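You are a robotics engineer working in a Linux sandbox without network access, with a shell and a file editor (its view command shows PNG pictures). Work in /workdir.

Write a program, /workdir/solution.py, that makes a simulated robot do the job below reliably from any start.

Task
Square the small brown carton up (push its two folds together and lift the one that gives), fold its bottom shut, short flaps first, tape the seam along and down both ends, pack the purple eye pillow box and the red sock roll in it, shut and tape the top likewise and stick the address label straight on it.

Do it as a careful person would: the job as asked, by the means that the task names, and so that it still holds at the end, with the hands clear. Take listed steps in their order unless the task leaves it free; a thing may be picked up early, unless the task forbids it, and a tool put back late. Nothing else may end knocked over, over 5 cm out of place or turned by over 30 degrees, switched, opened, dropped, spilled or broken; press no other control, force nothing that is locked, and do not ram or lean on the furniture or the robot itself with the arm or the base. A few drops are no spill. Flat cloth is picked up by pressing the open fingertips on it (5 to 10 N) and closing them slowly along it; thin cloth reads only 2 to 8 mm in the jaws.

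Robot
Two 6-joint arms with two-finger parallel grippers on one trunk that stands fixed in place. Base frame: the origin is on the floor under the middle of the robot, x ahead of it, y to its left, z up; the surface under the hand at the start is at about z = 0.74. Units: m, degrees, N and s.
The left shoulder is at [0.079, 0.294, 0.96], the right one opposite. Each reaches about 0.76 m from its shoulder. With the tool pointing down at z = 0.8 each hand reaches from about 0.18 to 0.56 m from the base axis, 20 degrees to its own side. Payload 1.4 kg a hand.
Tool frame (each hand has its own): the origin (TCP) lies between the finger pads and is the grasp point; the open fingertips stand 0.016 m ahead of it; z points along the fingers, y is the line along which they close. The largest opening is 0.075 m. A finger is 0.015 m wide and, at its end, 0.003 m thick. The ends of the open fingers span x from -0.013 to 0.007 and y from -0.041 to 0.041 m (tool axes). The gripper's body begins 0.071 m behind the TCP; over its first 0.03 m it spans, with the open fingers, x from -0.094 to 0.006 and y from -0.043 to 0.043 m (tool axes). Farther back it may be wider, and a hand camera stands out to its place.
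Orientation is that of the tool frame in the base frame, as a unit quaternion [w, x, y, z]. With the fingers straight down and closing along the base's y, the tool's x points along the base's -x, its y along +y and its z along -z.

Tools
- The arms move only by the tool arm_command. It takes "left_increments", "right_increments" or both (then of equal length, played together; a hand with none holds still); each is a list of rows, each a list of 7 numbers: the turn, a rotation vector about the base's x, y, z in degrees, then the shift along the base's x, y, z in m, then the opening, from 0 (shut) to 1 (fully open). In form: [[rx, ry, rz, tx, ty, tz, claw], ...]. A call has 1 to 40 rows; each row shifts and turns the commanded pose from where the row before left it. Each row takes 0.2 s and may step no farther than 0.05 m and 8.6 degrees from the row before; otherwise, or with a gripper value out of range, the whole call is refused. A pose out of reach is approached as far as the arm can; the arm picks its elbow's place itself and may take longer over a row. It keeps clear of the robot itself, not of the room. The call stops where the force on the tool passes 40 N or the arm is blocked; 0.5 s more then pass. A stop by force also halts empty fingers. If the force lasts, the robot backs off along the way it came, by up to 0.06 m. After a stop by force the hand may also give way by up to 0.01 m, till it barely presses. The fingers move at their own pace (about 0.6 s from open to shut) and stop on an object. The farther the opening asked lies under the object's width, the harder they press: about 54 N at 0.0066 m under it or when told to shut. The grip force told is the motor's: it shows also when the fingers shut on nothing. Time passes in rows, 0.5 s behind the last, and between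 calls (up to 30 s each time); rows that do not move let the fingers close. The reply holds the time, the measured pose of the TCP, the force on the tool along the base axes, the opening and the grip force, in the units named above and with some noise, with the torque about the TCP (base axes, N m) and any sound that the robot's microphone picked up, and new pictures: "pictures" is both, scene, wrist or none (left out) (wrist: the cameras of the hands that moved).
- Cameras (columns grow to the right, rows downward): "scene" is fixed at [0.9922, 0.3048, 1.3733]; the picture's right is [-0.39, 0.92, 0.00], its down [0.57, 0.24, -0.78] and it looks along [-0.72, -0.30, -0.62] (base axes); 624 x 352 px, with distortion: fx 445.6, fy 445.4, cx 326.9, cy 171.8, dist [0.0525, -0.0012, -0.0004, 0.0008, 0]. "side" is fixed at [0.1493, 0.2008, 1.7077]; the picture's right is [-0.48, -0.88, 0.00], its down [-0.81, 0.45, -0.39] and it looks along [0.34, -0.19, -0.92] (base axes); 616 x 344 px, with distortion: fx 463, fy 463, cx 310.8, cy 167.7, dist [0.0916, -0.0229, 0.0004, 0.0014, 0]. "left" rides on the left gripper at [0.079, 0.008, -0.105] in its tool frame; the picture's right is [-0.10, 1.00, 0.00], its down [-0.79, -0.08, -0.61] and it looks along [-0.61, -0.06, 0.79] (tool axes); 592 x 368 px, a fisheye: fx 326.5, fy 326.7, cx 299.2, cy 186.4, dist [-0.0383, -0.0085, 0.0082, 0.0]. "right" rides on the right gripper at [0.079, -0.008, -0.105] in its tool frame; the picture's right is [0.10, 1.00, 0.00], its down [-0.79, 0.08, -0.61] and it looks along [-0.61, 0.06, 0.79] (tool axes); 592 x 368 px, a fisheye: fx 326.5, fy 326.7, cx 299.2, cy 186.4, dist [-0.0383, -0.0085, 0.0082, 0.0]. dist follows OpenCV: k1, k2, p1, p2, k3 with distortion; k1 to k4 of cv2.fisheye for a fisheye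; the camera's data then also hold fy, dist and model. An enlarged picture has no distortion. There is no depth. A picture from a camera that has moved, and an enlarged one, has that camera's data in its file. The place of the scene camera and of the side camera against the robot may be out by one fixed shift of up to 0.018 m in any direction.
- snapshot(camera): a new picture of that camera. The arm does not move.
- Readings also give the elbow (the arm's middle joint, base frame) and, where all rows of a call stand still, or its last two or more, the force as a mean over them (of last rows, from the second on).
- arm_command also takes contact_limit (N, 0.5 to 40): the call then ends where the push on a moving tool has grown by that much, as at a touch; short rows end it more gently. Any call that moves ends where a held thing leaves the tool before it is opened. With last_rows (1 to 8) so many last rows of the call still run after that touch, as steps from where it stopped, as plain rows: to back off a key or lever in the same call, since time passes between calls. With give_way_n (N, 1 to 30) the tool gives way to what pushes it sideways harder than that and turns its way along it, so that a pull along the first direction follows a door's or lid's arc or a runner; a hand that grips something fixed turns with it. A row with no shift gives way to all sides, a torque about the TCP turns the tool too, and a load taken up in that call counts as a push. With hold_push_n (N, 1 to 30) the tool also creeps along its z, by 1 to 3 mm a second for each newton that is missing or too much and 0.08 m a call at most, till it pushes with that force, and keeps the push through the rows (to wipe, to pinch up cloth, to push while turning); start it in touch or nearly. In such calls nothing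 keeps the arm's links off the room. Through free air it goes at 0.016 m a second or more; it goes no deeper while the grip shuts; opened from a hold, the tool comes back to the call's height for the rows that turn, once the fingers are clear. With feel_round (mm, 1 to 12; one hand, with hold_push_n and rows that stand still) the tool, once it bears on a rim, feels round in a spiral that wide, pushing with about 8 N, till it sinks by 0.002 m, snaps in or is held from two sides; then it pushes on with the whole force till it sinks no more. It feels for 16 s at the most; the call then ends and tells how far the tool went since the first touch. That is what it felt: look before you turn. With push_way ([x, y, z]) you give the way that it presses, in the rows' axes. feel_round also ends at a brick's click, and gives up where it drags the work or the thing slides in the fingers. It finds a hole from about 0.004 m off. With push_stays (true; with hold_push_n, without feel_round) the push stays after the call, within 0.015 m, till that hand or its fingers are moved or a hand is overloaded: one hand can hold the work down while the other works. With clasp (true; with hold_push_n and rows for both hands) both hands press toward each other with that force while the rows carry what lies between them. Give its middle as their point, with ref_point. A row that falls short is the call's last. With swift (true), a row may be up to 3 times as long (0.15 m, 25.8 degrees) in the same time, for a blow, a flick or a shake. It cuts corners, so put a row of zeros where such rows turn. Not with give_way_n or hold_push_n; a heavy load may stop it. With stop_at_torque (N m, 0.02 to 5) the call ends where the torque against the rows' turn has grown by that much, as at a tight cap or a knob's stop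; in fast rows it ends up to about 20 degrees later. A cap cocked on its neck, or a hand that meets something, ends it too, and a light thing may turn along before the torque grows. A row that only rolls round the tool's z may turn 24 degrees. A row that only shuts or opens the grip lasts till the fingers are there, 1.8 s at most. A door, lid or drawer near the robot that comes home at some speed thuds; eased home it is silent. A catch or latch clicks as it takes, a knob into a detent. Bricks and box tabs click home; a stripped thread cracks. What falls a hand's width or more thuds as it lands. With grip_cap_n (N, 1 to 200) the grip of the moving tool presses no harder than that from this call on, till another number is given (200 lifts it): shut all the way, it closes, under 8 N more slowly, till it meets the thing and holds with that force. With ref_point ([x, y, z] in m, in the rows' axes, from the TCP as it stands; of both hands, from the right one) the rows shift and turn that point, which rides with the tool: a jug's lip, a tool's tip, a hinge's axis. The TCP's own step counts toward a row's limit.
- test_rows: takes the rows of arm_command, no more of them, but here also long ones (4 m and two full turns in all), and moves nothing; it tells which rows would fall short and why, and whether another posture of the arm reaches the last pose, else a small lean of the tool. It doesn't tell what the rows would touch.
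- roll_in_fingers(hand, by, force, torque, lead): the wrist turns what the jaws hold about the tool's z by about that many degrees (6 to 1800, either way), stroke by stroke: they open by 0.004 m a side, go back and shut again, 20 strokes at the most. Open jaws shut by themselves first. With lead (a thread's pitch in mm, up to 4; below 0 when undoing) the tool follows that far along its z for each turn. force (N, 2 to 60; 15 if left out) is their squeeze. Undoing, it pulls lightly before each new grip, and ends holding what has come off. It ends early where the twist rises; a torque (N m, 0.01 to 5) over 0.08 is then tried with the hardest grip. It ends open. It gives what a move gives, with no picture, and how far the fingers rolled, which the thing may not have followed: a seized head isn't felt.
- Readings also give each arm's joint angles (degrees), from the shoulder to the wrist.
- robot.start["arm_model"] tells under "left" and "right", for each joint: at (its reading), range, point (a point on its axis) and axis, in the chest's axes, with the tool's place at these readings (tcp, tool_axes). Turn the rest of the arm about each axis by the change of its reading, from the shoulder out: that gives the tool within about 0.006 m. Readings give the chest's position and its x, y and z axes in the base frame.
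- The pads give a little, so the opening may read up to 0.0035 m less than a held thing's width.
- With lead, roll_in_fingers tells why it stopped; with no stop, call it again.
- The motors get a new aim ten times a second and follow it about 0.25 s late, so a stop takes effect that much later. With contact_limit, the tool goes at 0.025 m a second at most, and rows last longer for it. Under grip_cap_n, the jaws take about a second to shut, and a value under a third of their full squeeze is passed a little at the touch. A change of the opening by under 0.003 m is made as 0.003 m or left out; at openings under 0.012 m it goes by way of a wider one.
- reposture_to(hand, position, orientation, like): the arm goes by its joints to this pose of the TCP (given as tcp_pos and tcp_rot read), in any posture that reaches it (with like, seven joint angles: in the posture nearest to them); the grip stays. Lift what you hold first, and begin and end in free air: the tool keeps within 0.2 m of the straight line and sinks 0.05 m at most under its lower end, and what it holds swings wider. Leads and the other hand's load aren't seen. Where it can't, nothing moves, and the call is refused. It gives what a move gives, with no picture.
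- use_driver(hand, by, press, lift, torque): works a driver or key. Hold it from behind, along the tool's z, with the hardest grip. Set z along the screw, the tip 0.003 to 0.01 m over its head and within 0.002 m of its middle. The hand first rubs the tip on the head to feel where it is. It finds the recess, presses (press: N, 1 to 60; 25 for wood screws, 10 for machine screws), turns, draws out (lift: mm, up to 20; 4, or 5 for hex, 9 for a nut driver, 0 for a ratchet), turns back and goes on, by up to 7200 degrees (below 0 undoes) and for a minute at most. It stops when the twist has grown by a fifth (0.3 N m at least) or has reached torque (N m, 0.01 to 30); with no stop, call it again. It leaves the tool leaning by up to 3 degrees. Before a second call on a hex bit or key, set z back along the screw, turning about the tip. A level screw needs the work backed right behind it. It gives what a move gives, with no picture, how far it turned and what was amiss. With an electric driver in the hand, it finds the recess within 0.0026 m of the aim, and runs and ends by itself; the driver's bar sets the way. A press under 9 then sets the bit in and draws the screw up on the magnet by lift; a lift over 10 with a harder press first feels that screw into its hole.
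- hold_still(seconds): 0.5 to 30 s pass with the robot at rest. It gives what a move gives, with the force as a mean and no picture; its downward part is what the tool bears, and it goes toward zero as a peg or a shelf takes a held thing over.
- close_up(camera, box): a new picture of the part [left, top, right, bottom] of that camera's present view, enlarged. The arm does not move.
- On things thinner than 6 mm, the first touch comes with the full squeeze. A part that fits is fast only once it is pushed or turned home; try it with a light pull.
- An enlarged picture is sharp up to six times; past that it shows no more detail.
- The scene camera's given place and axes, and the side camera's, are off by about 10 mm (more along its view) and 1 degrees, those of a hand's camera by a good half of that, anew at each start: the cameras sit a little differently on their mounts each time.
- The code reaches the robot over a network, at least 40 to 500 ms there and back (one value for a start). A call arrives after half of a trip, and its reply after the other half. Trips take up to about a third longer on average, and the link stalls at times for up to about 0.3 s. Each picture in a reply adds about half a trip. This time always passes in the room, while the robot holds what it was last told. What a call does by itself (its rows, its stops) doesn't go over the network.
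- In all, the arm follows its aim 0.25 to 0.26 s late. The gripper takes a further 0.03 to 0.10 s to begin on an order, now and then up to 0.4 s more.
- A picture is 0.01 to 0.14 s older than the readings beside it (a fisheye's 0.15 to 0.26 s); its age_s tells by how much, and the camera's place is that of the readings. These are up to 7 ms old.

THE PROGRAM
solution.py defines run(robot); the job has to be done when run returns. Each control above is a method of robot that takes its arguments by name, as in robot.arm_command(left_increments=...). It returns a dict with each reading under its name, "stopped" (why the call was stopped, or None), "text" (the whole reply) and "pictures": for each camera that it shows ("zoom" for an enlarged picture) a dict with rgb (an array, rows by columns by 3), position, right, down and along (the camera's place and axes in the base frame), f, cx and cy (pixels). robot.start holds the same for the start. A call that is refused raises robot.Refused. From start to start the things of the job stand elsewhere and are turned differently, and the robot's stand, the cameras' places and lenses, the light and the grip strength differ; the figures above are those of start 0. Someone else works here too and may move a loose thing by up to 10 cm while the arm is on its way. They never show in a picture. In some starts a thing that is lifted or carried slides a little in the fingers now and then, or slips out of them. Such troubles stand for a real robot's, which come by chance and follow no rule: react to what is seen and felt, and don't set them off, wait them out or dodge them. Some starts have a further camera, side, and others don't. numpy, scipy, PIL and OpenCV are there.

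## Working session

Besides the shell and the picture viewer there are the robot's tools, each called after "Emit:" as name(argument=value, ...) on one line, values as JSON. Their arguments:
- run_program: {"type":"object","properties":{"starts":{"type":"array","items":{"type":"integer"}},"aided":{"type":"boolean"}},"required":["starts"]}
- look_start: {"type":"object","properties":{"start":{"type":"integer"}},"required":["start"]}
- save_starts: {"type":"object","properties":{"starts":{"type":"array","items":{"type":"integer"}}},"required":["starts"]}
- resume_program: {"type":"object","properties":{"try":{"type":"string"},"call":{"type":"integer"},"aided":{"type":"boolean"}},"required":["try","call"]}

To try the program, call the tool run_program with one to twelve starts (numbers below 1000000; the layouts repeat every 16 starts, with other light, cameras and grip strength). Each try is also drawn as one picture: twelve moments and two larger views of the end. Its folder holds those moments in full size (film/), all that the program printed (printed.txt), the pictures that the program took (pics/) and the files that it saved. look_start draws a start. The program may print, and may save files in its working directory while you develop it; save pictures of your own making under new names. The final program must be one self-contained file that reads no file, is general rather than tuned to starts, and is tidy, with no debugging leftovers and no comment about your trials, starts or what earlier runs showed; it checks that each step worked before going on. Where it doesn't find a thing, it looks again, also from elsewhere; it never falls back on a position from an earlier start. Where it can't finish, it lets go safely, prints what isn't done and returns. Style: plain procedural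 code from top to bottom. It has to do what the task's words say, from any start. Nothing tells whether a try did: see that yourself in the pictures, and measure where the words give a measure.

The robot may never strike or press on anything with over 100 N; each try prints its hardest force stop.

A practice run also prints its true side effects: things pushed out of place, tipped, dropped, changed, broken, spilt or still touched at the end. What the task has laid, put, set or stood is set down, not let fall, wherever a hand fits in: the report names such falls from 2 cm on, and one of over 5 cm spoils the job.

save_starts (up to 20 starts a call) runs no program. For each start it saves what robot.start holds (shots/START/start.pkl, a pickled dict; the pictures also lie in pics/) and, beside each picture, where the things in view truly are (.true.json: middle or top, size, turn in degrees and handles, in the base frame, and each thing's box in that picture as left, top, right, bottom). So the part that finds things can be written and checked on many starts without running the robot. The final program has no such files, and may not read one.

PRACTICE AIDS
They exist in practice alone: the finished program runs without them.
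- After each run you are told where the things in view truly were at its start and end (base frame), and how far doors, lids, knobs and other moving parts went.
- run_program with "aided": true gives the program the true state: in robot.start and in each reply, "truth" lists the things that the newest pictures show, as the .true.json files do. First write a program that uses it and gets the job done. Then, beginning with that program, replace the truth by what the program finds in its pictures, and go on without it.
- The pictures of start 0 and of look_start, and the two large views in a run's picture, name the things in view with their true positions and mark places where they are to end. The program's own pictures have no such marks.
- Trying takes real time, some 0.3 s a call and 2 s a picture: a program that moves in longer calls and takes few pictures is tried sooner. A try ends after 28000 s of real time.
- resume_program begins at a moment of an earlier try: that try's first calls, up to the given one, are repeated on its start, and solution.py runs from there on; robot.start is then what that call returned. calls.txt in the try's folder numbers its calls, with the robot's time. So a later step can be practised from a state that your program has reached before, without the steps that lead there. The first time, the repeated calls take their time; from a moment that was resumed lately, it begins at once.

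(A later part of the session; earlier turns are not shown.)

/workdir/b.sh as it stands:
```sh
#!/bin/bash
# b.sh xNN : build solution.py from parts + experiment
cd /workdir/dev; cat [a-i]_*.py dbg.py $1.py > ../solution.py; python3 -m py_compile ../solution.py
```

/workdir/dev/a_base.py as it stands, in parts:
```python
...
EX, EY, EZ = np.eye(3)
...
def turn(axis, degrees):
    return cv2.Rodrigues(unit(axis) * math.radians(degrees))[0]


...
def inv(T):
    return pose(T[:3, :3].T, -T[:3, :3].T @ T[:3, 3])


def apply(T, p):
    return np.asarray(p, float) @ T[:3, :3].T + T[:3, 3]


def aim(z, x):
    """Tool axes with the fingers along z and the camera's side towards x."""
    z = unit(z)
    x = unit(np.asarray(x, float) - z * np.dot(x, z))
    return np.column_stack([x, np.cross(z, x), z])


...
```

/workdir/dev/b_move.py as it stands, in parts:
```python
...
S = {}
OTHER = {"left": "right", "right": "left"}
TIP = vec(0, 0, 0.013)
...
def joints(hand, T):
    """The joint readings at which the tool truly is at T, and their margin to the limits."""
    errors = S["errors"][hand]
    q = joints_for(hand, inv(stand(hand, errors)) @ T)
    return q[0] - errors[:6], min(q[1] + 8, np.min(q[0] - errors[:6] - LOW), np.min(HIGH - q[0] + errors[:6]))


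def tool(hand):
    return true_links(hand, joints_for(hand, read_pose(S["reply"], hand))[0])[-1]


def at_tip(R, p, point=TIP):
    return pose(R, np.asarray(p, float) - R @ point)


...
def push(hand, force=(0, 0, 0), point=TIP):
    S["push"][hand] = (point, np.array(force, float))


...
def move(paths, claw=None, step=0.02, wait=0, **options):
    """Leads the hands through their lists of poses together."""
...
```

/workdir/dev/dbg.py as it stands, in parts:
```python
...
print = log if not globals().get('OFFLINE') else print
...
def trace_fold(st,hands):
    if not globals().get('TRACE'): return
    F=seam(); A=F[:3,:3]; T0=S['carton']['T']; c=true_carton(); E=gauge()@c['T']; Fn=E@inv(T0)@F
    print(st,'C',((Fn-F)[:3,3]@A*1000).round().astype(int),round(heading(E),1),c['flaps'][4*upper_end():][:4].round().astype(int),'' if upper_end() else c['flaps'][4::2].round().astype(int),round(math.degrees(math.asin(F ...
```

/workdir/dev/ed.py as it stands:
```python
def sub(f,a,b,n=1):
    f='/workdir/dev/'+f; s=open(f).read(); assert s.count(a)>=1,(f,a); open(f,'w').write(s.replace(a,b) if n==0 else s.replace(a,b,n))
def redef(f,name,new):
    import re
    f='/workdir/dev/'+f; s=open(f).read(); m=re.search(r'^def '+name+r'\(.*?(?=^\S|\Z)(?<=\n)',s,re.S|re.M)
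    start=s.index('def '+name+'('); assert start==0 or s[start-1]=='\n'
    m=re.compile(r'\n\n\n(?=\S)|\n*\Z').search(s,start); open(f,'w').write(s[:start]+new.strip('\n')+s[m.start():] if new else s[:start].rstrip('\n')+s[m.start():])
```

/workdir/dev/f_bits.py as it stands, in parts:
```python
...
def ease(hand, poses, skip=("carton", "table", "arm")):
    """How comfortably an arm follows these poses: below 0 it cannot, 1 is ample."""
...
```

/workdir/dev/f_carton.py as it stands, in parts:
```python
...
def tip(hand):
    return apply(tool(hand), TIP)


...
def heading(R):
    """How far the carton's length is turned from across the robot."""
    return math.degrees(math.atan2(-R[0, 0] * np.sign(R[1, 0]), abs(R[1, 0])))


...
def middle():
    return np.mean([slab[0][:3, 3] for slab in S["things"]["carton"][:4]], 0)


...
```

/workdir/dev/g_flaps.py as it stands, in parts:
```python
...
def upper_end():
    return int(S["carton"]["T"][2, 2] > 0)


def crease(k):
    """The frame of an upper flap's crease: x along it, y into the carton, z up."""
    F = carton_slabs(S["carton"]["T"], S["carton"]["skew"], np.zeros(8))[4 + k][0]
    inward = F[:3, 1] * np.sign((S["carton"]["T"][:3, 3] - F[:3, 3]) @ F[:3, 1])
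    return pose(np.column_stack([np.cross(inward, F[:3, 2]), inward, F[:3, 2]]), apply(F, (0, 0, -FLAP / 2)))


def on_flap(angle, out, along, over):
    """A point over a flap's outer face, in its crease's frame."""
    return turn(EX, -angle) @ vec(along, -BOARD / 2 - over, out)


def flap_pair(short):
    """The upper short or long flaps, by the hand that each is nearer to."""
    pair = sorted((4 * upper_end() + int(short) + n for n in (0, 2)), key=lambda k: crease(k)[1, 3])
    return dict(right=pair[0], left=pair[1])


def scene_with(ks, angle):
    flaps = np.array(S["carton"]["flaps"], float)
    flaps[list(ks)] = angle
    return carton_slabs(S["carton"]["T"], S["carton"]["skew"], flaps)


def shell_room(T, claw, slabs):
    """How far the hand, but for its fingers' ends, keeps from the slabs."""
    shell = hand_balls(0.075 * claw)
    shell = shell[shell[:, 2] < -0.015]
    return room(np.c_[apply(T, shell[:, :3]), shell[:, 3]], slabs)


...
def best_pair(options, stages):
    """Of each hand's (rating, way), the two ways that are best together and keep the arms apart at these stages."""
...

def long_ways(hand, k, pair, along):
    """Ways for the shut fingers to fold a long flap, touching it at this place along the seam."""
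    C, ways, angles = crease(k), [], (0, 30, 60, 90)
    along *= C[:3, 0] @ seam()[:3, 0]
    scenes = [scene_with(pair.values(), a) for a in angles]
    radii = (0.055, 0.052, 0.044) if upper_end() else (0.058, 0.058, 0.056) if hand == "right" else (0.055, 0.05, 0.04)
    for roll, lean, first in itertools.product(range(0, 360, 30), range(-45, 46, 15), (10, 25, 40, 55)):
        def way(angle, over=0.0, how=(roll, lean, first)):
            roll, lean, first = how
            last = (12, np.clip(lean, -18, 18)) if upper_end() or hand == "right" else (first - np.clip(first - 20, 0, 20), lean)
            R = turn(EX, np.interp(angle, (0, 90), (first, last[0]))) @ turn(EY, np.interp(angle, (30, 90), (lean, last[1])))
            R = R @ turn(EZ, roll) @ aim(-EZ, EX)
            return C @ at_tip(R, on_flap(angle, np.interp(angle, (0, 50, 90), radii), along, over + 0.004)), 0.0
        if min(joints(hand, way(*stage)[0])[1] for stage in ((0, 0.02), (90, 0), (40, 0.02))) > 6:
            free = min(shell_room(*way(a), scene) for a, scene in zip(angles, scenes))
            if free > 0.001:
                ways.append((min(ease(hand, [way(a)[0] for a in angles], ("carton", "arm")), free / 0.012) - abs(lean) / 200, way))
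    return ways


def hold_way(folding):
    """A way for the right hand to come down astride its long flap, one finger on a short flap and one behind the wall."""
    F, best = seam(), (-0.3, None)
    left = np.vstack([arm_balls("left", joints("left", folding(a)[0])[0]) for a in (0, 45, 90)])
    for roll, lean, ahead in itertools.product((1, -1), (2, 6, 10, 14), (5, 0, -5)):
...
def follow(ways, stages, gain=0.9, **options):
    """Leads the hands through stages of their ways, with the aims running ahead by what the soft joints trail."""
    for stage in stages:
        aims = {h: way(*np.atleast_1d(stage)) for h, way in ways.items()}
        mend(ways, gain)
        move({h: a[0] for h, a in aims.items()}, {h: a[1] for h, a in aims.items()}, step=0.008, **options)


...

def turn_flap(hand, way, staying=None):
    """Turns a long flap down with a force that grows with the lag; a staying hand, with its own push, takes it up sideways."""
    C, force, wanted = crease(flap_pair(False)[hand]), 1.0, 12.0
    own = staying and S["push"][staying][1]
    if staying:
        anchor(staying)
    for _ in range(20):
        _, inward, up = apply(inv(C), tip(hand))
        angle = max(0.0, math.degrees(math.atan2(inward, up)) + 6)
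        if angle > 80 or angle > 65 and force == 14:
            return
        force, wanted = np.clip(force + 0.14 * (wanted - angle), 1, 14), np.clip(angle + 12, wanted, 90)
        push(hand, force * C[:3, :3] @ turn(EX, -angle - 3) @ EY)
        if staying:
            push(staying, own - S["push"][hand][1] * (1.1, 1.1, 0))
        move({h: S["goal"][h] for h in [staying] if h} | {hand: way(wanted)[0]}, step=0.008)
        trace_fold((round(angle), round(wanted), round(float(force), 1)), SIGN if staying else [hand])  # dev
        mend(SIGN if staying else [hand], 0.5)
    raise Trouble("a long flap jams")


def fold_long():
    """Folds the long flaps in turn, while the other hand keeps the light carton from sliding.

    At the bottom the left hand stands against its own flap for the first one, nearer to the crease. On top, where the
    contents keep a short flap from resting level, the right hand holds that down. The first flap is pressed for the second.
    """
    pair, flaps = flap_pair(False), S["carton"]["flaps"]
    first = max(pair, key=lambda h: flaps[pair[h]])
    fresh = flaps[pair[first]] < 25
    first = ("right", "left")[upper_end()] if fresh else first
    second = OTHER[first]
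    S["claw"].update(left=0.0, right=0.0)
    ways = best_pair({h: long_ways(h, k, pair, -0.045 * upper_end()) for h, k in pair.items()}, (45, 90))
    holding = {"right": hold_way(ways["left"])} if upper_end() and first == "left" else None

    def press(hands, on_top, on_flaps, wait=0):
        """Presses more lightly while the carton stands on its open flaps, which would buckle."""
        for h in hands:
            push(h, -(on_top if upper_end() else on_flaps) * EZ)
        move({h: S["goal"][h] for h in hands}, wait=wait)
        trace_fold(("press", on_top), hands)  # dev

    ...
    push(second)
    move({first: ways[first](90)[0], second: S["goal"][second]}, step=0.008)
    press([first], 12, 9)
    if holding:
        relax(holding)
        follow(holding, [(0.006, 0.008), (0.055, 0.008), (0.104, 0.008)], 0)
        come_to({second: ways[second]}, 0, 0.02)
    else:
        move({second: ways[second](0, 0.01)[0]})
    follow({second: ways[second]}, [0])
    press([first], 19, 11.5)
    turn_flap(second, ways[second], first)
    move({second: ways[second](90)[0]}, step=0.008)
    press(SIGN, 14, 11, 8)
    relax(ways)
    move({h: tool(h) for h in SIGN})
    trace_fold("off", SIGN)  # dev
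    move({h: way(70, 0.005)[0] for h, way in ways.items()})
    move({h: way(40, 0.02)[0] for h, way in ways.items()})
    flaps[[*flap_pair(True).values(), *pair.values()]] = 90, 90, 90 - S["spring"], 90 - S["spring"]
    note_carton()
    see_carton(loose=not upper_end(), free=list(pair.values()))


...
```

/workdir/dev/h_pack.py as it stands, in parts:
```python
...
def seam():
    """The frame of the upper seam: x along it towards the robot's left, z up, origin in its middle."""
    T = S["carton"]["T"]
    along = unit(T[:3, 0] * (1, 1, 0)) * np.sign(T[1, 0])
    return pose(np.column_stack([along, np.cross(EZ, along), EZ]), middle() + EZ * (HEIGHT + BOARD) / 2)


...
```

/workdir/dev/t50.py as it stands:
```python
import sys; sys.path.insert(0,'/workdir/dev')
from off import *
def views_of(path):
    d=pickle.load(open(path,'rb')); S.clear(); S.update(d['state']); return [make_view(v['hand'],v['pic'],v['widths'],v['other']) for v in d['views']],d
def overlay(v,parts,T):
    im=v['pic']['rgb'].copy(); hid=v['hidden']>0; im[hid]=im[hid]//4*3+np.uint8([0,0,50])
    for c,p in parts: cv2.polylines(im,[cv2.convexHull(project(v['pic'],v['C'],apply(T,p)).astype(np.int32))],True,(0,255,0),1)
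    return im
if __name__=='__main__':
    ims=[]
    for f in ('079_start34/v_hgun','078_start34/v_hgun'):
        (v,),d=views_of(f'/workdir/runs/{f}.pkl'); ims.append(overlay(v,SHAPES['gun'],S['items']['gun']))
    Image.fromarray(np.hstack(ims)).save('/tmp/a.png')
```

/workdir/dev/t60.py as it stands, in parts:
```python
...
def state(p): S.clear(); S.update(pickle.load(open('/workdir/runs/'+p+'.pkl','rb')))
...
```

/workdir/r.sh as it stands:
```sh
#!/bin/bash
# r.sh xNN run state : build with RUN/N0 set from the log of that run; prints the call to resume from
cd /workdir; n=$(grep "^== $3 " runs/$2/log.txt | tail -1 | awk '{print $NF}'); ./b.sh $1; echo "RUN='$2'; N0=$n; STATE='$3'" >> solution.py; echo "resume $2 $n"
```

View /workdir/runs/112_start89/film.png

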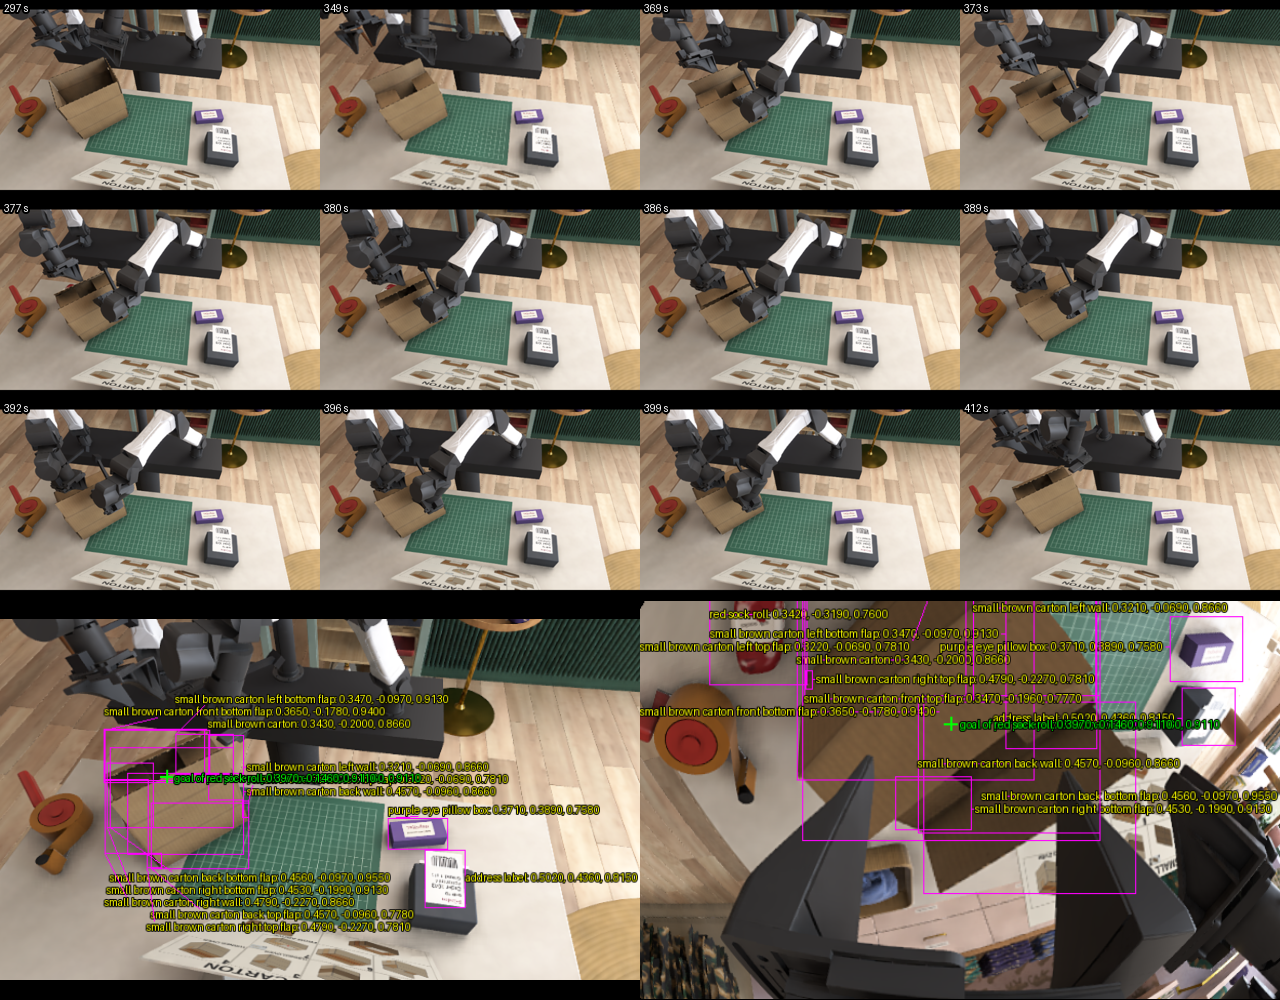

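```bash
cd /workdir
cat dev/t71.py; cat dev/t60.py; cat dev/ed.py; cat dev/f_carton.py
```

```text
from t60 import *
import time
for p in ('098_start65/sock','098_start74/sock','098_start76/sock','098_start77/sock','098_start69/stood','098_start71/stood','098_start78/stood','098_start79/stood'):
    state(p); pair=flap_pair(False); S['claw'].update(left=0.0,right=0.0); A=seam()[:3,:3]
    try:
        ways=best_pair({h: long_ways(h, k, pair, -0.045 * upper_end()) for h, k in pair.items()}, (45, 90))
        print(p,middle().round(3),round(heading(S['carton']['T'])),{h:w.__defaults__[1] for h,w in ways.items()})
        if upper_end(): print(hold_way(ways['left']).__defaults__)
    except Trouble as e: print(p,e)
from t50 import *
def state(p): S.clear(); S.update(pickle.load(open('/workdir/runs/'+p+'.pkl','rb')))
if __name__=='__main__':
    for p in ('093_start52/ready','093_start48/ready','093_start55/ready'):
        state(p); print(p,S['mat'],{k:(T[:2,3].round(3),round(yaw_of(T))) for k,T in S['items'].items()},S['things']['clutter'][0][0][0,3]-0.15,S['places'])
def sub(f,a,b,n=1):
    f='/workdir/dev/'+f; s=open(f).read(); assert s.count(a)>=1,(f,a); open(f,'w').write(s.replace(a,b) if n==0 else s.replace(a,b,n))
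def redef(f,name,new):
    import re
    f='/workdir/dev/'+f; s=open(f).read(); m=re.search(r'^def '+name+r'\(.*?(?=^\S|\Z)(?<=\n)',s,re.S|re.M)
    start=s.index('def '+name+'('); assert start==0 or s[start-1]=='\n'
    m=re.compile(r'\n\n\n(?=\S)|\n*\Z').search(s,start); open(f,'w').write(s[:start]+new.strip('\n')+s[m.start():] if new else s[:start].rstrip('\n')+s[m.start():])


# ---------------------------------------------------------------- handling the carton

def note_carton(T=None, skew=None, flaps=None):
    carton = S.setdefault("carton", {})
    carton.update({k: v for k, v in dict(T=T, skew=skew, flaps=flaps).items() if v is not None})
    S["things"]["carton"] = carton_slabs(carton["T"], carton["skew"], carton["flaps"])


def tip(hand):
    return apply(tool(hand), TIP)


def wall_way(T, hand, lean):
    """For a hand at its side of the lying carton: its poses with the fingertip on a circle round the lower fold there."""
    s, across, ahead = SIGN[hand], T[:3, 0], T[:3, 2]
    hinge = apply(T, (s * LENGTH / 2, 0, -0.005)) * (1, 1, 0) + (TABLE + 0.002) * EZ
    points = [(0, 0.166, 0.01), (45, 0.138), (90, 0.138), (135, 0.138)] if lean == 1 else [(0, 0.012, 0.01)]
    ways = []
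    for forward in (0, 0.15, 0.3, 0.45, 0.6, 0.8):
        def way(angle, radius, rise=0.0, R=aim(-s * across * lean - EZ + ahead * forward, -ahead)):
            return at_tip(R, hinge + radius * (s * across * math.cos(math.radians(angle)) + EZ * math.sin(math.radians(angle))) + rise * EZ)
        ways.append((min(0.7, ease(hand, [way(*p) for p in points], ("carton", "table", "arm", "box", "sock", "gun"))) - forward / 10, way))
    return max(ways, key=lambda w: w[0])


def bend_walls(most, rest):
    """Pushes the carton's two outer folds together and lifts the one that gives, till the short walls lean over by most.

    One hand stands on the table behind the lower fold; the other has the upper fold between its fingertips.
    """
    T, skew = S["carton"]["T"], S["carton"]["skew"]
    hand, angle = ("right", skew) if skew < 90 else ("left", 180 - skew)
    stop, inward, flat = OTHER[hand], -SIGN[hand] * T[:3, 0], skew < 10
    way = wall_way(T, hand, 1)[1]
    aims = {stop: wall_way(T, stop, 0.7)[1](0, 0.011, 0.01), hand: way(0, 0.164, 0.012) if flat else backed(way(angle, 0.151), 0.022)}
    travel(stop, shifted(aims[stop], 0.08 * EZ + 0.015 * inward), 0.0)
    travel(hand, shifted(aims[hand], 0.05 * EZ - 0.015 * inward), 0.09 if flat else 0.25)
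    move(aims)
    settle(aims)
    push(stop, -5 * EZ)
    push(hand, -2 * EZ * flat)
    move({stop: shifted(aims[stop], -0.013 * EZ), hand: shifted(aims[hand], -0.013 * EZ) if flat else way(angle, 0.146)}, step=0.005)
    aims = {h: shifted(A, (tool(h) - A)[2, 3] * EZ) for h, A in aims.items()}

    def squeeze(force, target, step):
        push(stop, -5 * EZ - force * inward)
        push(hand, force * inward)
        move({stop: aims[stop], hand: target}, step=step, wait=1)

    if flat:
        for far, rise, force in ((0, 0.001, 0), (0.025, 0.001, 0), (0.028, 0.002, 5), (0.03, 0.02, 9), (0.035, 0.045, 12), (0.045, 0.06, 14)):
            squeeze(force, shifted(aims[hand], far * inward + rise * EZ), 0.005)
    else:
        squeeze(3, shifted(way(angle, 0.146), 0.012 * inward), 0.005)
    T = shifted(T, inward * ((tip(stop) - T[:3, 3]) @ inward - LENGTH / 2 - 0.003))
    way = wall_way(T, hand, 1)[1]
    for a in np.linspace(45 if flat else angle + 8, 98, 5):
        squeeze(np.interp(a, (30, 60, 100), (12, 6, 2)), way(a, 0.138), 0.008)
    push(stop)
    push(hand, -2.5 * EZ * (not flat))
    move({stop: [shifted(aims[stop], out * inward + up * EZ) for out, up in ((0.01, 0.04), (0.09, 0.17))], hand: S["goal"][hand]})
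    move({hand: [way(a, 0.138) for a in np.linspace(98, most, round((most - 98) / 6) + 2)]}, step=0.01, wait=36)
    folds(most)  # dev
    move({hand: [way(a, 0.14) for a in np.linspace(most, rest, 8)]}, step=0.012)
    push(hand)
    move({hand: [way(rest - a, 0.152, 0.008) for a in (4, 14, 24)]}, step=0.012)
    move({hand: shifted(S["goal"][hand], 0.03 * EZ - 0.04 * inward)})
    note_carton(T, 70 if flat else 90)


def square_up():
    """Opens the flat carton, and bends its walls on, or back, till they rest square; notes how far the card springs back."""
    most, spring = 104, 42
    for k in range(7):
        onward = S["carton"]["skew"] < 90
        bend_walls(most, most - spring)
        see_carton(loose=True)
        skew = S["carton"]["skew"]
        if skew > 10:
            spring = most - (skew if onward else 180 - skew)
            S["spring"] = max(S.get("spring", 0), spring)
            most = float(np.clip(90 + spring, 100, 138))
        if 87 - k / 2 < skew < 98:
            return
    raise Trouble("the carton does not stay square")


def flap_grip(k, side, slant, roll):
    """The tool's pose, in the carton's frame, with the open flap k between the jaws."""
    z = turn(EY, slant) @ -EZ
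    return carton_slabs(np.eye(4), 90, np.zeros(8))[4 + k][0] @ pose(aim(z, roll * np.cross(EY, z)), (side, 0, 0.008))


def heading(R):
    """How far the carton's length is turned from across the robot."""
    return math.degrees(math.atan2(-R[0, 0] * np.sign(R[1, 0]), abs(R[1, 0])))


def carton_corners(T):
    return np.vstack([box_corners(slab) for slab in carton_slabs(T, 90, S["carton"]["flaps"])])


def tilted(T, degrees):
    """The resting carton tipped over its far edge, or, below 0, over its near one."""
    ahead = turn(EZ, heading(T)) @ EX
    edge = T[:3, 3] * (1, 1, 0) + TABLE * EZ + ahead * np.sign(degrees) * ((carton_corners(T) - T[:3, 3]) @ ahead * np.sign(degrees)).max()
    return pose(np.eye(3), edge) @ pose(turn(np.cross(EZ, ahead), degrees), (0, 0, 0)) @ pose(np.eye(3), -edge) @ T


def through_air(A, B, rise=0.035):
    """The carton's poses from A to B, lifted clear of the table in between."""
    n = max(2, math.ceil(gap(A, B)[1] / 15))
    way = []
    for t in np.linspace(0, 1, n + 1):
        level = between(turn_about(A, -heading(A)), turn_about(B, -heading(B)), t)
        T = turn_about(level, heading(A) + t * (heading(B) - heading(A)))
        way.append(shifted(resting(T[:3, :3], *T[:2, 3]), rise * EZ))
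    return [A] + way + [B]


def turn_about(T, yaw):
    return pose(turn(EZ, yaw) @ T[:3, :3], T[:3, 3])


def plan_stand_up(ends):
    """The hand and its poses that best stand the lying carton up by its upper flap, at one of the ends."""
    A, things, claws = S["carton"]["T"], dict(S["things"]), dict(S["claw"])
    k = 4 * int(A[0, 2] < 0) + 2 * int(A[2, 1] > 0)
    S["things"]["carton"] = [slab for n, slab in enumerate(things["carton"]) if n != 4 + k]
    S["claw"].update(left=1.0, right=1.0)
    square = turn(EY, 90) @ turn_about(A, -heading(A))[:3, :3].round()
    best = (-1, None, None, None, None, None)
    for pitch in (18, 26, 34):
        arc = [tilted(A, a) for a in np.linspace(0.01, pitch, 4)]
        ways = []
        for (yaw, x, y), worth in ends:
            B = resting(turn(EZ, yaw) @ square, x, y)
            way = through_air(arc[-1], B)
            if min(carton_room(T) for T in arc[2:] + way + [B]) > 0.01:
                ways.append((way, B, worth))
        for hand, slant, roll, side in itertools.product(SIGN, range(-60, 61, 15), (1, -1), (-0.035, 0, 0.035)):
            K = flap_grip(k, side, slant, roll)
            held, rim = arc[-1] @ K, apply(K, (0, 0, -0.03 / math.cos(math.radians(slant))))
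            up = held[:3, 1] * np.sign(held[2, 1])
            hook = [shifted(held, apply(T, rim) - apply(arc[-1], rim) + up * rise) for T, rise in zip(arc, (0.015, 0.03, 0.03, 0.03))]
            hook = [backed(hook[0], 0.075)] + hook
            start = ease(hand, hook[:2], ("arm",)) - pitch / 300
            for way, B, worth in ways:
                if start + worth > best[0] and joints(hand, B @ K)[1] > 6:
                    poses = [T @ K for T in way]
                    rating = min(start, ease(hand, hook[2:] + poses + [backed(B @ K, 0.06)], ("carton", "arm"))) + worth
                    best = max(best, (rating, hand, hook, poses, B, (slant, roll, side, pitch)), key=lambda b: b[0])
    S["things"], S["claw"] = things, claws
    return best


def stand_up(x, y, yaw, loose):
    """Stands the lying carton up by its upper flap, with that end on top, at about this place."""
    for _ in range(3):
        A = S["carton"]["T"]
        rating, hand, hook, poses, B, how = plan_stand_up([((yaw, x, y), 0), ((yaw + 2, x, y + 0.025), -0.15)])
        print("stand up", round(rating, 2), hand, how, B is not None and B[:3, 3])  # dev
        if rating < -0.3:
            raise Trouble("no hand can stand the carton up")
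        travel(OTHER[hand], rest_pose(OTHER[hand]))
        travel(hand, hook[0], 1.0, exact=True)
        move({hand: hook[1]}, step=0.01)
        move({hand: hook[2:]}, step=0.01)
        move({hand: poses[0]}, {hand: 0.0}, step=0.01, wait=2)
        move({hand: poses[1:]}, step=0.012, wait=1)
        move({}, {hand: 0.6}, wait=2)
        move({hand: backed(poses[-1], 0.07)})
        note_carton(B)
        if see_carton(B, A, shifted(turn_about(A, heading(B) - heading(A)), (B - A)[:3, 3] * (1, 1, 0)), loose=loose) == 0:
            return
    raise Trouble("the carton does not stand up")


def carton_room(T):
    """How far the carton, at this pose, keeps from the other things."""
    points = np.vstack([box_corners(slab) for slab in carton_slabs(T, 90, S["carton"]["flaps"])])
    return room(np.c_[points, np.zeros(len(points))], [s for name, thing in S["things"].items() if name != "carton" for s in thing])


def resting(R, x, y):
    """The carton's pose on the table at x, y, turned so."""
    corners = np.vstack([box_corners(slab) for slab in carton_slabs(pose(R, (0, 0, 0)), 90, S["carton"]["flaps"])])
    return pose(R, (x, y, TABLE - corners[:, 2].min()))


def middle():
    return np.mean([slab[0][:3, 3] for slab in S["things"]["carton"][:4]], 0)


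def on_table(x, y, yaw):
    return pose(turn(EZ, yaw), (x, y, TABLE))


def footing():
    """The level frame under the middle of the carton, with y along its length."""
    return on_table(*middle()[:2], heading(S["carton"]["T"]))


def places_between(A, B):
    return [between(A, B, t) for t in np.linspace(0, 1, math.ceil(max(gap(A, B)[0] / 0.025, gap(A, B)[1] / 8, 1)) + 1)]


def slide(x, y, yaw):
    """Slides the carton to this place: if it is flat with the fingertips on it, else with a clasp on its short walls.

    It goes the last part of the way along its length, which lines it up between the fingers.
    """
    flat, taped, A, B = S["carton"]["skew"] < 25, S["carton"]["flaps"][0] > 89, footing(), on_table(x, y, yaw)
    corner = shifted(B, math.copysign(0.03 * (not flat), (A - B)[:3, 3] @ B[:3, 1]) * B[:3, 1])
    places = places_between(A, corner) + places_between(corner, B)[1:]
    claws, ways = dict(S["claw"]), {}
    S["claw"].update(left=0.0, right=0.0)
    for hand, s in SIGN.items():
        options = []
        for lean, forward, roll in itertools.product((0, 0.2) if flat else (0.25, 0.45, 0.7, 1.0), (0, 0.3, 0.6), range(-60, 61, 20)):
            z = vec(forward, -s * lean, -1)
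            if flat:
                K = at_tip(turn(z, roll) @ aim(z, -EX), (0, s * 0.11, 0.011), vec(0, 0, 0.016))
            else:
                K = at_tip(turn(z, roll) @ aim(z, -s * EY), (0, s * (LENGTH / 2 + BOARD), middle()[2] - TABLE + HEIGHT / 2 - 0.03), vec(0.005, 0, 0.015))
            clear = shifted(K, 0.018 * (EZ if flat else s * EY))
            way = [places[0] @ clear] + [T @ K for T in places] + [places[-1] @ clear]
            options.append((min(ease(hand, way[::2] + way[-1:], ("carton", "table", "arm")), 0.7) + lean / 10 - forward / 10 - abs(roll) / 200, way))
        rating, ways[hand] = max(options, key=lambda o: o[0])
        print("  slide", hand, round(rating, 2))  # dev
        if rating < -0.3:
            raise Trouble("the hands cannot slide the carton")
    S["claw"] = claws
    for hand, way in ways.items():
        travel(hand, raised(hand, way[0], 0.04), 0.0)
    move({hand: way[0] for hand, way in ways.items()})
    settle({hand: way[0] for hand, way in ways.items()})
    move({hand: way[1] for hand, way in ways.items()}, step=0.008)
    for k, T in enumerate(places + places[-1:]):
        for hand, s in SIGN.items():
            push(hand, -(7.5 if taped else 4.5) * (EZ if flat else s * T[:3, 1]))
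        mend(SIGN, 0.7 * (k > 0))
        move({hand: way[min(k, len(places) - 1) + 1] for hand, way in ways.items()}, step=0.01)
    for hand in SIGN:
        push(hand)
    move({hand: way[-2:] for hand, way in ways.items()}, step=0.008)
    move({hand: raised(hand, way[-1], 0.04) for hand, way in ways.items()})
    note_carton(places[-1] @ inv(places[0]) @ S["carton"]["T"])


def bring(x, y, yaw, near=0.012, straight=2.5, suits=lambda: False):
    """Slides the carton till it is seen at this place, or at one that suits as well."""
    for _ in range(3):
        far, turned = gap(footing(), on_table(x, y, yaw))
        if far < near and turned < straight or suits():
            return
        before = S["carton"]["T"]
        slide(x, y, yaw)
        see_carton(S["carton"]["T"], before, loose=S["carton"]["skew"] > 25 and S["carton"]["flaps"][0] < 89)


def plan_roll(A, back):
    """The carton's poses as it rolls over its far edge and slides back, and both hands' poses on its short walls."""
    ahead, across = turn(EZ, heading(A)) @ EX, turn(EZ, heading(A)) @ EY
    tilts = np.linspace(0.01, 90, 10)
    way = [shifted(tilted(A, a), -ahead * back * np.interp(a, (0, 40, 70, 90), (0, 0.65, 0.65, 1))) for a in tilts]
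    worst, plan = min(carton_room(T) for T in way[3:]) / 0.02, {}
    for hand, s in SIGN.items():
        spot = apply(inv(A), A[:3, 3] + s * across * (LENGTH / 2 + BOARD) - 0.05 * ahead + (HEIGHT / 2 - 0.025) * EZ)
        options = []
        for lean, dip, roll in itertools.product((8, 12, 16, 20, 24), (0, 20, 40, 60), range(-120, 1, 20)):
            side = turn(across, dip) @ ahead
            z = side * math.sin(math.radians(lean)) - s * across * math.cos(math.radians(lean))
            poses = [at_tip(turn(s * -z, a - 45 + roll) @ aim(z, -side), apply(T, spot), vec(0, 0, 0.016)) for a, T in zip(tilts, way)]
            clear = [shifted(T, 0.025 * s * across) for T in (poses[0], poses[-1])]
            rating = ease(hand, [clear[0], *poses[::3], clear[1]], ("carton", "arm"))
            options.append((min(rating, 0.3 + rating / 10) - lean / 60 + 0.3 - abs(roll) / 1500, [clear[0], *poses, clear[1]]))
        rating, plan[hand] = max(options, key=lambda o: o[0])
        worst = min(worst, rating)
    return worst, way, plan


def roll_over():
    """Clasps the standing carton by its short walls and lays it down away from the robot."""
    S["claw"].update(left=0.0, right=0.0)
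    rating, way, plan = max((plan_roll(S["carton"]["T"], back) for back in (0.16, 0.14, 0.18)), key=lambda p: p[0])
    print("roll", round(rating, 2), way[-1][:3, 3])  # dev
    if rating < -0.3:
        raise Trouble("the hands cannot roll the carton over")
    across = turn(EZ, heading(way[0])) @ EY
    for hand, poses in plan.items():
        travel(hand, poses[0], 0.0)
    settle({hand: poses[0] for hand, poses in plan.items()})
    move({hand: poses[1] for hand, poses in plan.items()}, step=0.006)
    for hand, s in SIGN.items():
        push(hand, -6 * s * across)
    move({hand: poses[1] for hand, poses in plan.items()}, wait=2)
    for k in range(2, len(way) + 1):
        move({hand: shifted(poses[k], 0.005 * EZ * (k < len(way))) for hand, poses in plan.items()}, step=0.012)
    for hand in SIGN:
        push(hand)
    move({hand: poses[-2:] for hand, poses in plan.items()}, step=0.008)
    note_carton(way[-1])
    if see_carton(way[-1], way[0]):
        raise Trouble("the carton has not rolled over")


def turn_over():
    """Turns the carton from standing on its open flaps to standing on its taped bottom."""
    if S["carton"]["T"][2, 2] < -0.5:
        bring(*S["places"]["rolling"], near=0.02, straight=5)
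        roll_over()
    if S["carton"]["T"][2, 2] < 0.5:
        stand_up(*S["places"]["packing"], loose=False)
```

```bash
cd /workdir/dev; cat > /tmp/e1.py <<'E'
from ed import *
redef('g_flaps.py','long_ways','''
def long_ways(hand, k, pair, along):
    """Ways for the fingers to fold a long flap, touching it at this place along the seam.

    They are shut, but for the right hand's at the bottom: it folds with one finger, and the other ends behind the wall.
    """
    C, ways, angles = crease(k), [], (0, 30, 60, 90)
    along *= C[:3, 0] @ seam()[:3, 0]
    scenes = [scene_with(pair.values(), a) for a in angles]
    astride = hand == "right" and not upper_end()
    radii = (0.055, 0.052, 0.044) if upper_end() else (0.058, 0.058, 0.056) if astride else (0.055, 0.05, 0.04)
    for roll, lean, first in itertools.product(range(0, 360, 180 if astride else 30), range(-45, 46, 15), (10, 25, 40, 55)):
        def way(angle, over=0.0, claw=float(astride), how=(roll, lean, first)):
            roll, lean, first = how
            last = (25 if astride else 12, np.clip(lean, -18, 18)) if upper_end() or astride else (first - np.clip(first - 20, 0, 20), lean)
            R = turn(EX, np.interp(angle, (0, 90), (first, last[0]))) @ turn(EY, np.interp(angle, (30, 90), (lean, last[1])))
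            finger = TIP - 0.0375 * claw * math.cos(math.radians(roll)) * EY
            return C @ at_tip(R @ turn(EZ, roll) @ aim(-EZ, EX), on_flap(angle, np.interp(angle, (0, 50, 90), radii), along, over + 0.004), finger), claw
        if min(joints(hand, way(*stage)[0])[1] for stage in ((0, 0.02), (90, 0), (40, 0.02))) > 6:
            free = min(shell_room(*way(a), scene) for a, scene in zip(angles, scenes))
            if free > 0.001:
                ways.append((min(ease(hand, [way(a)[0] for a in angles], ("carton", "arm")), free / 0.012) - abs(lean) / 200, way))
    return ways
''')
sub('g_flaps.py','''        _, inward, up = apply(inv(C), tip(hand))
''','''        _, inward, up = apply(inv(C) @ tool(hand), inner_finger(hand))
''')
sub('g_flaps.py','''        push(hand, force * C[:3, :3] @ turn(EX, -angle - 3) @ EY)
        if staying:
            push(staying, own - S["push"][hand][1] * (1.1, 1.1, 0))
''','''        push(hand, force * C[:3, :3] @ turn(EX, -angle - 3) @ EY, inner_finger(hand))
        if staying:
            push(staying, own - S["push"][hand][1] * (1.1, 1.1, 0), inner_finger(staying))
''')
sub('g_flaps.py','''def turn_flap(''','''def inner_finger(hand):
    """The end of the finger that is nearer to the seam, in the tool's frame."""
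    return min((TIP + s * 0.0375 * S["claw"][hand] * EY for s in (1, -1)), key=lambda p: abs(apply(inv(seam()) @ tool(hand), p)[1]))


def turn_flap(''')
sub('g_flaps.py','''    first = max(pair, key=lambda h: flaps[pair[h]])
    fresh = flaps[pair[first]] < 25
    first = ("right", "left")[upper_end()] if fresh else first
    second = OTHER[first]
    S["claw"].update(left=0.0, right=0.0)
''','''    fresh = max(flaps[list(pair.values())]) < 25
    first = "right" if not upper_end() else "left" if fresh else max(pair, key=lambda h: flaps[pair[h]])
    second = OTHER[first]
    S["claw"].update(left=0.0, right=float(not upper_end()))
''')
sub('g_flaps.py','''            push(h, -(on_top if upper_end() else on_flaps) * EZ)
''','''            push(h, -(on_top if upper_end() else on_flaps) * EZ, inner_finger(h))
''')
sub('g_flaps.py','''    else:
        move({second: ways[second](0, 0.01)[0]})
    follow({second: ways[second]}, [0])
    press([first], 19, 11.5)
''','''    else:
        claw = 0.0 if upper_end() else 0.56
        move({first: ways[first](90, 0, claw)[0], second: ways[second](0, 0.01)[0]}, {first: claw}, step=0.008, wait=2)
    follow({second: ways[second]}, [0])
    press([first], 19, 10.5)
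''')
sub('g_flaps.py','''    move({h: way(70, 0.005)[0] for h, way in ways.items()})
    move({h: way(40, 0.02)[0] for h, way in ways.items()})
    flaps[[*flap_pair(True).values(), *pair.values()]]''','''    for stage in ((70, 0.005), (40, 0.02)):
        move({h: way(*stage)[0] for h, way in ways.items()}, {h: way(*stage)[1] for h, way in ways.items()})
    flaps[[*flap_pair(True).values(), *pair.values()]]''')
sub('dbg.py',"(apply(inv(Fn),tip(h))*1000)","(apply(inv(Fn)@tool(h),inner_finger(h))*1000)")
E
PYTHONPATH=. python3 /tmp/e1.py; cd ..; ./b.sh x50; cd dev; cat > t72.py <<'E'
from t60 import *
for p in ('112_start89/short','110_start81/stood','110_start83/stood','110_start85/stood','110_start87/stood','110_start91/stood','110_start93/stood','110_start95/stood'):
    state(p); pair=flap_pair(False); S['claw'].update(left=0.0,right=1.0); A=seam()[:3,:3]
    try:
        ways=best_pair({h: long_ways(h, k, pair, 0) for h, k in pair.items()}, (45, 90))
        print(p,middle().round(3),round(heading(S['carton']['T'])),{h:w.__defaults__[2] for h,w in ways.items()},joints('right',ways['right'](90,0,0.56)[0])[1])
    except Trouble as e: print(p,e)
E
python3 t72.py
```

```text
  rated 1.07
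112_start89/short [ 0.424 -0.122  0.867] 44 {'left': (90, 30, 40), 'right': (180, 0, 40)} 51.79867513536043
  rated 1.07
110_start81/stood [ 0.41  -0.078  0.867] 43 {'left': (90, 30, 40), 'right': (180, 0, 40)} 47.21414540426307
  rated 1.07
110_start83/stood [ 0.415 -0.117  0.867] 42 {'left': (90, 30, 40), 'right': (180, 0, 40)} 51.06276875760671
  rated 0.78
110_start85/stood [ 0.47  -0.131  0.867] 43 {'left': (330, 45, 55), 'right': (180, 0, 40)} 45.48345449720312
  rated 0.78
110_start87/stood [ 0.463 -0.122  0.867] 42 {'left': (330, 45, 55), 'right': (180, 0, 40)} 49.54270928464224
  rated 1.07
110_start91/stood [ 0.414 -0.116  0.867] 44 {'left': (90, 30, 40), 'right': (180, 0, 40)} 51.43694310241974
  rated 1.03
110_start93/stood [ 0.415 -0.12   0.867] 42 {'left': (90, 30, 25), 'right': (180, 0, 40)} 50.299409642532616
  rated 1.07
110_start95/stood [ 0.397 -0.109  0.867] 42 {'left': (90, 30, 40), 'right': (180, 0, 40)} 51.5498711024785
```

```bash
cd /workdir; ./r.sh x53 112_start89 short
```

```text
resume 112_start89 197
```

Emit:
resume_program(try="112_start89", call=197, aided=true)

```text
start 89: the program ran to its end; ended at 407 s after 79 calls; force stops 0; side effects: none; picture: runs/113_start89/film.png
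truly, at the start (base frame, m): small brown carton middle [0.366, 0.178, 0.742], turned -90.0 degrees; purple eye pillow box middle [0.371, 0.389, 0.758], turned 14.0 degrees; small brown carton inside top [0.322, 0.178, 0.818], turned -90.0 degrees; red sock roll middle [0.389, -0.138, 0.76], turned -99.0 degrees; address label middle [0.502, 0.436, 0.815], turned -90.0 degrees; small brown carton back bottom flap middle [0.277, 0.028, 0.751], turned to 0.0 degrees (shut 90.0, open 0.0); small brown carton back wall middle [0.366, 0.028, 0.751], turned to 178.0 degrees (shut 90.0, open 0.0); small brown carton back top flap middle [0.454, 0.028, 0.751], turned to 0.0 degrees (shut 90.0, open 0.0); label feeder middle [0.528, 0.436, 0.777], turned -90.0 degrees; small brown carton front bottom flap middle [0.277, 0.178, 0.742], turned to 0.0 degrees (shut 90.0, open 0.0); small brown carton left bottom flap middle [0.281, 0.213, 0.748], turned to 0.0 degrees (shut 90.0, open 0.0); small brown carton left wall middle [0.366, 0.213, 0.748], turned to 2.0 degrees (shut 90.0, open 0.0); small brown carton left top flap middle [0.451, 0.213, 0.748], turned to 0.0 degrees (shut 90.0, open 0.0); small brown carton front top flap middle [0.455, 0.178, 0.742], turned to 0.0 degrees (shut 90.0, open 0.0); red tape gun middle [0.483, -0.312, 0.769], turned 26.0 degrees
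truly, at the end (base frame, m): small brown carton middle [0.381, -0.166, 0.866], turned -46.0 degrees; purple eye pillow box middle [0.371, 0.389, 0.758], turned 14.0 degrees; small brown carton inside top [0.436, -0.112, 0.911], turned -46.0 degrees; red sock roll middle [0.342, -0.319, 0.76], turned -98.0 degrees; address label middle [0.502, 0.436, 0.815], turned -90.0 degrees; small brown carton left bottom flap middle [0.386, -0.063, 0.914], turned to 89.2 degrees (shut 90.0, open 0.0); small brown carton front bottom flap middle [0.403, -0.144, 0.94], turned to 53.2 degrees (shut 90.0, open 0.0); small brown carton back bottom flap middle [0.475, -0.084, 0.942], turned to 49.7 degrees (shut 90.0, open 0.0); small brown carton left wall middle [0.361, -0.034, 0.866], turned to 87.4 degrees (shut 90.0, open 0.0); small brown carton right bottom flap middle [0.491, -0.167, 0.913], turned to 90.4 degrees (shut 90.0, open 0.0); small brown carton back wall middle [0.496, -0.064, 0.866], turned to 92.6 degrees (shut 90.0, open 0.0); small brown carton left top flap middle [0.361, -0.035, 0.782], turned to 1.3 degrees (shut 90.0, open 0.0); small brown carton right wall middle [0.516, -0.195, 0.866], turned to 87.4 degrees (shut 90.0, open 0.0); small brown carton front top flap middle [0.381, -0.165, 0.778], turned to 0.5 degrees (shut 90.0, open 0.0); small brown carton back top flap middle [0.495, -0.064, 0.778], turned to 1.4 degrees (shut 90.0, open 0.0); small brown carton right top flap middle [0.516, -0.195, 0.782], turned to 0.0 degrees (shut 90.0, open 0.0)
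truly, parts that move: small brown carton back bottom flap turns from 90 (shut) to 0 (open) degrees: 0 at the start, -1.9 to 90.3 on the way, 49.7 at the end; small brown carton back wall turns from 90 (shut) to 0 (open) degrees: 178 at the start, 84.5 to 178 on the way, 92.6 at the end; small brown carton back top flap turns from 90 (shut) to 0 (open) degrees: 0 at the start, 0 to 3.6 on the way, 1.4 at the end; small brown carton front bottom flap turns from 90 (shut) to 0 (open) degrees: 0 at the start, -2.8 to 90.3 on the way, 53.2 at the end; small brown carton left bottom flap turns from 90 (shut) to 0 (open) degrees: 0 at the start, 0 to 152.5 on the way, 89.2 at the end; small brown carton left wall turns from 90 (shut) to 0 (open) degrees: 2 at the start, 2 to 95.5 on the way, 87.4 at the end; small brown carton left top flap turns from 90 (shut) to 0 (open) degrees: 0 at the start, 0 to 1.3 on the way, 1.3 at the end; small brown carton front top flap turns from 90 (shut) to 0 (open) degrees: 0 at the start, -0.8 to 4.8 on the way, 0.5 at the end
```

```bash
cd /workdir; cut -c1-200 runs/113_start89/log.txt
```

```text
== short t 350 real 0 call 197
  rated 1.07
(0, 12, 2.7) C [-1 -1  1] 44.7 [ 8 89  5 90] [0 1] 1 l [ -2 -80  37] e[1 3 0] r [ 4 72 55] e[-1 -1  0]
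(13, 25, 2.6) C [ 0 -5  0] 44.1 [13 89  7 90] [0 3] 0 l [ -3 -79  37] e[ 0  1 -1] r [ 5 67 53] e[2 4 0]
(22, 34, 3.0) C [ 0 -8  0] 43.5 [18 89  8 90] [0 4] 0 l [ -4 -77  40] e[-2  0  3] r [ 4 62 51] e[2 4 2]
(30, 42, 3.6) C [ 0 -8  0] 43.6 [26 89  9 90] [0 4] 0 l [ -2 -76  39] e[0 0 2] r [ 4 55 49] e[2 4 3]
(37, 49, 4.2) C [ 0 -8  0] 43.6 [35 89  9 90] [0 3] 0 l [ -1 -76  40] e[1 1 3] r [ 4 47 44] e[2 2 3]
(46, 58, 4.7) C [ 0 -8  0] 43.7 [45 89  8 90] [0 3] 0 l [ -4 -77  39] e[-2  0  2] r [ 4 40 38] e[1 1 3]
(54, 66, 5.2) C [ 0 -7  0] 43.6 [56 89  8 90] [1 2] 0 l [  0 -77  38] e[2 1 1] r [ 4 34 29] e[1 0 2]
(64, 76, 5.4) C [ 0 -6  0] 43.6 [67 89  5 90] [2 2] 0 l [ -3 -80  39] e[-1 -1  2] r [ 4 29 20] e[1 0 3]
(74, 86, 5.8) C [ 0 -4  0] 43.6 [80 89  4 90] [3 1] 0 l [ -2 -82  37] e[ 0 -1  0] r [ 3 25 10] e[1 0 1]
('press', 12) C [ 0 -1  0] 43.6 [90 90  1 90] [5 1] 0 r [ 2 26 -2] e[-1  4 -5]
0 C [ 0 -8  0] 44.1 [90 90  2 90] [1 3] 0 l [ -4 -83  46] e[-1 -8 -7]
[[-0.5, 0.6, -0.7, -0.0, 0.8, 0.6]]
('press', 19) C [ 0 -8  0] 44.1 [90 90  2 90] [1 3] 0 r [ 3 40 -2] e[ 0 12 -5]
(0, 12, 2.7) C [ 0 -7  0] 44.1 [90 90 10 90] [1 3] 0 l [ -6 -72  53] e[-3 -9  0] r [ 3 39 -1] e[ 0 -1  1]
(3, 15, 4.0) C [ 0 -8  0] 44.1 [90 90 14 90] [1 3] 0 l [ -3 -68  52] e[-1 -7  0] r [ 3 38 -1] e[ 0 -2  1]
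(8, 20, 5.0) C [ 0 -8  0] 44.1 [90 90 24 90] [1 3] 0 l [ -3 -56  54] e[0 0 3] r [ 3 38  0] e[ 0 -2  1]
(19, 31, 5.1) C [ 0 -7  0] 44.0 [90 90 36 90] [1 3] 0 l [ -2 -44  48] e[1 3 2] r [ 3 38 -1] e[ 0 -1  1]
(33, 45, 4.8) C [ 0 -7  0] 44.1 [90 90 48 90] [1 3] 0 l [ -2 -33  38] e[ 1  5 -1] r [ 3 39 -1] e[ 0 -1  1]
(49, 61, 4.3) C [ 0 -8  0] 44.1 [90 90 61 90] [1 3] 0 l [ -2 -25  27] e[1 6 0] r [ 2 39 -1] e[-1 -1  1]
(63, 75, 3.9) C [ 0 -7  0] 44.0 [90 90 68 90] [1 3] 0 l [ -2 -23  19] e[1 6 4] r [ 2 39 -1] e[-1  0  1]
(72, 84, 4.3) C [ 0 -8  0] 44.1 [90 90 75 90] [1 3] 0 l [ -2 -21  12] e[1 8 4] r [ 1 40 -2] e[-2  0  0]
('press', 14) C [ 0 -9  0] 44.2 [90 90 90 90] [0 3] 0 l [  2 -24  -5] e[  4   4 -10] r [ 2 41 -2] e[-1  0  0]
off C [ 0 -9  0] 44.1 [89 90 83 90] [0 4] 0 l [ -2 -21   5] e[-3  3 10] r [ 3 39  2] e[ 1 -2  4]
8 see t 406 mid [ 0.431 -0.117  0.867] hd 43.2 sk 88.6 sh 0.63 [51 90 48 90] | off [-1 -1  0] 0.9 sk 87 [53 89 50 90]
== shut1 t 406 real 0 call 276
```

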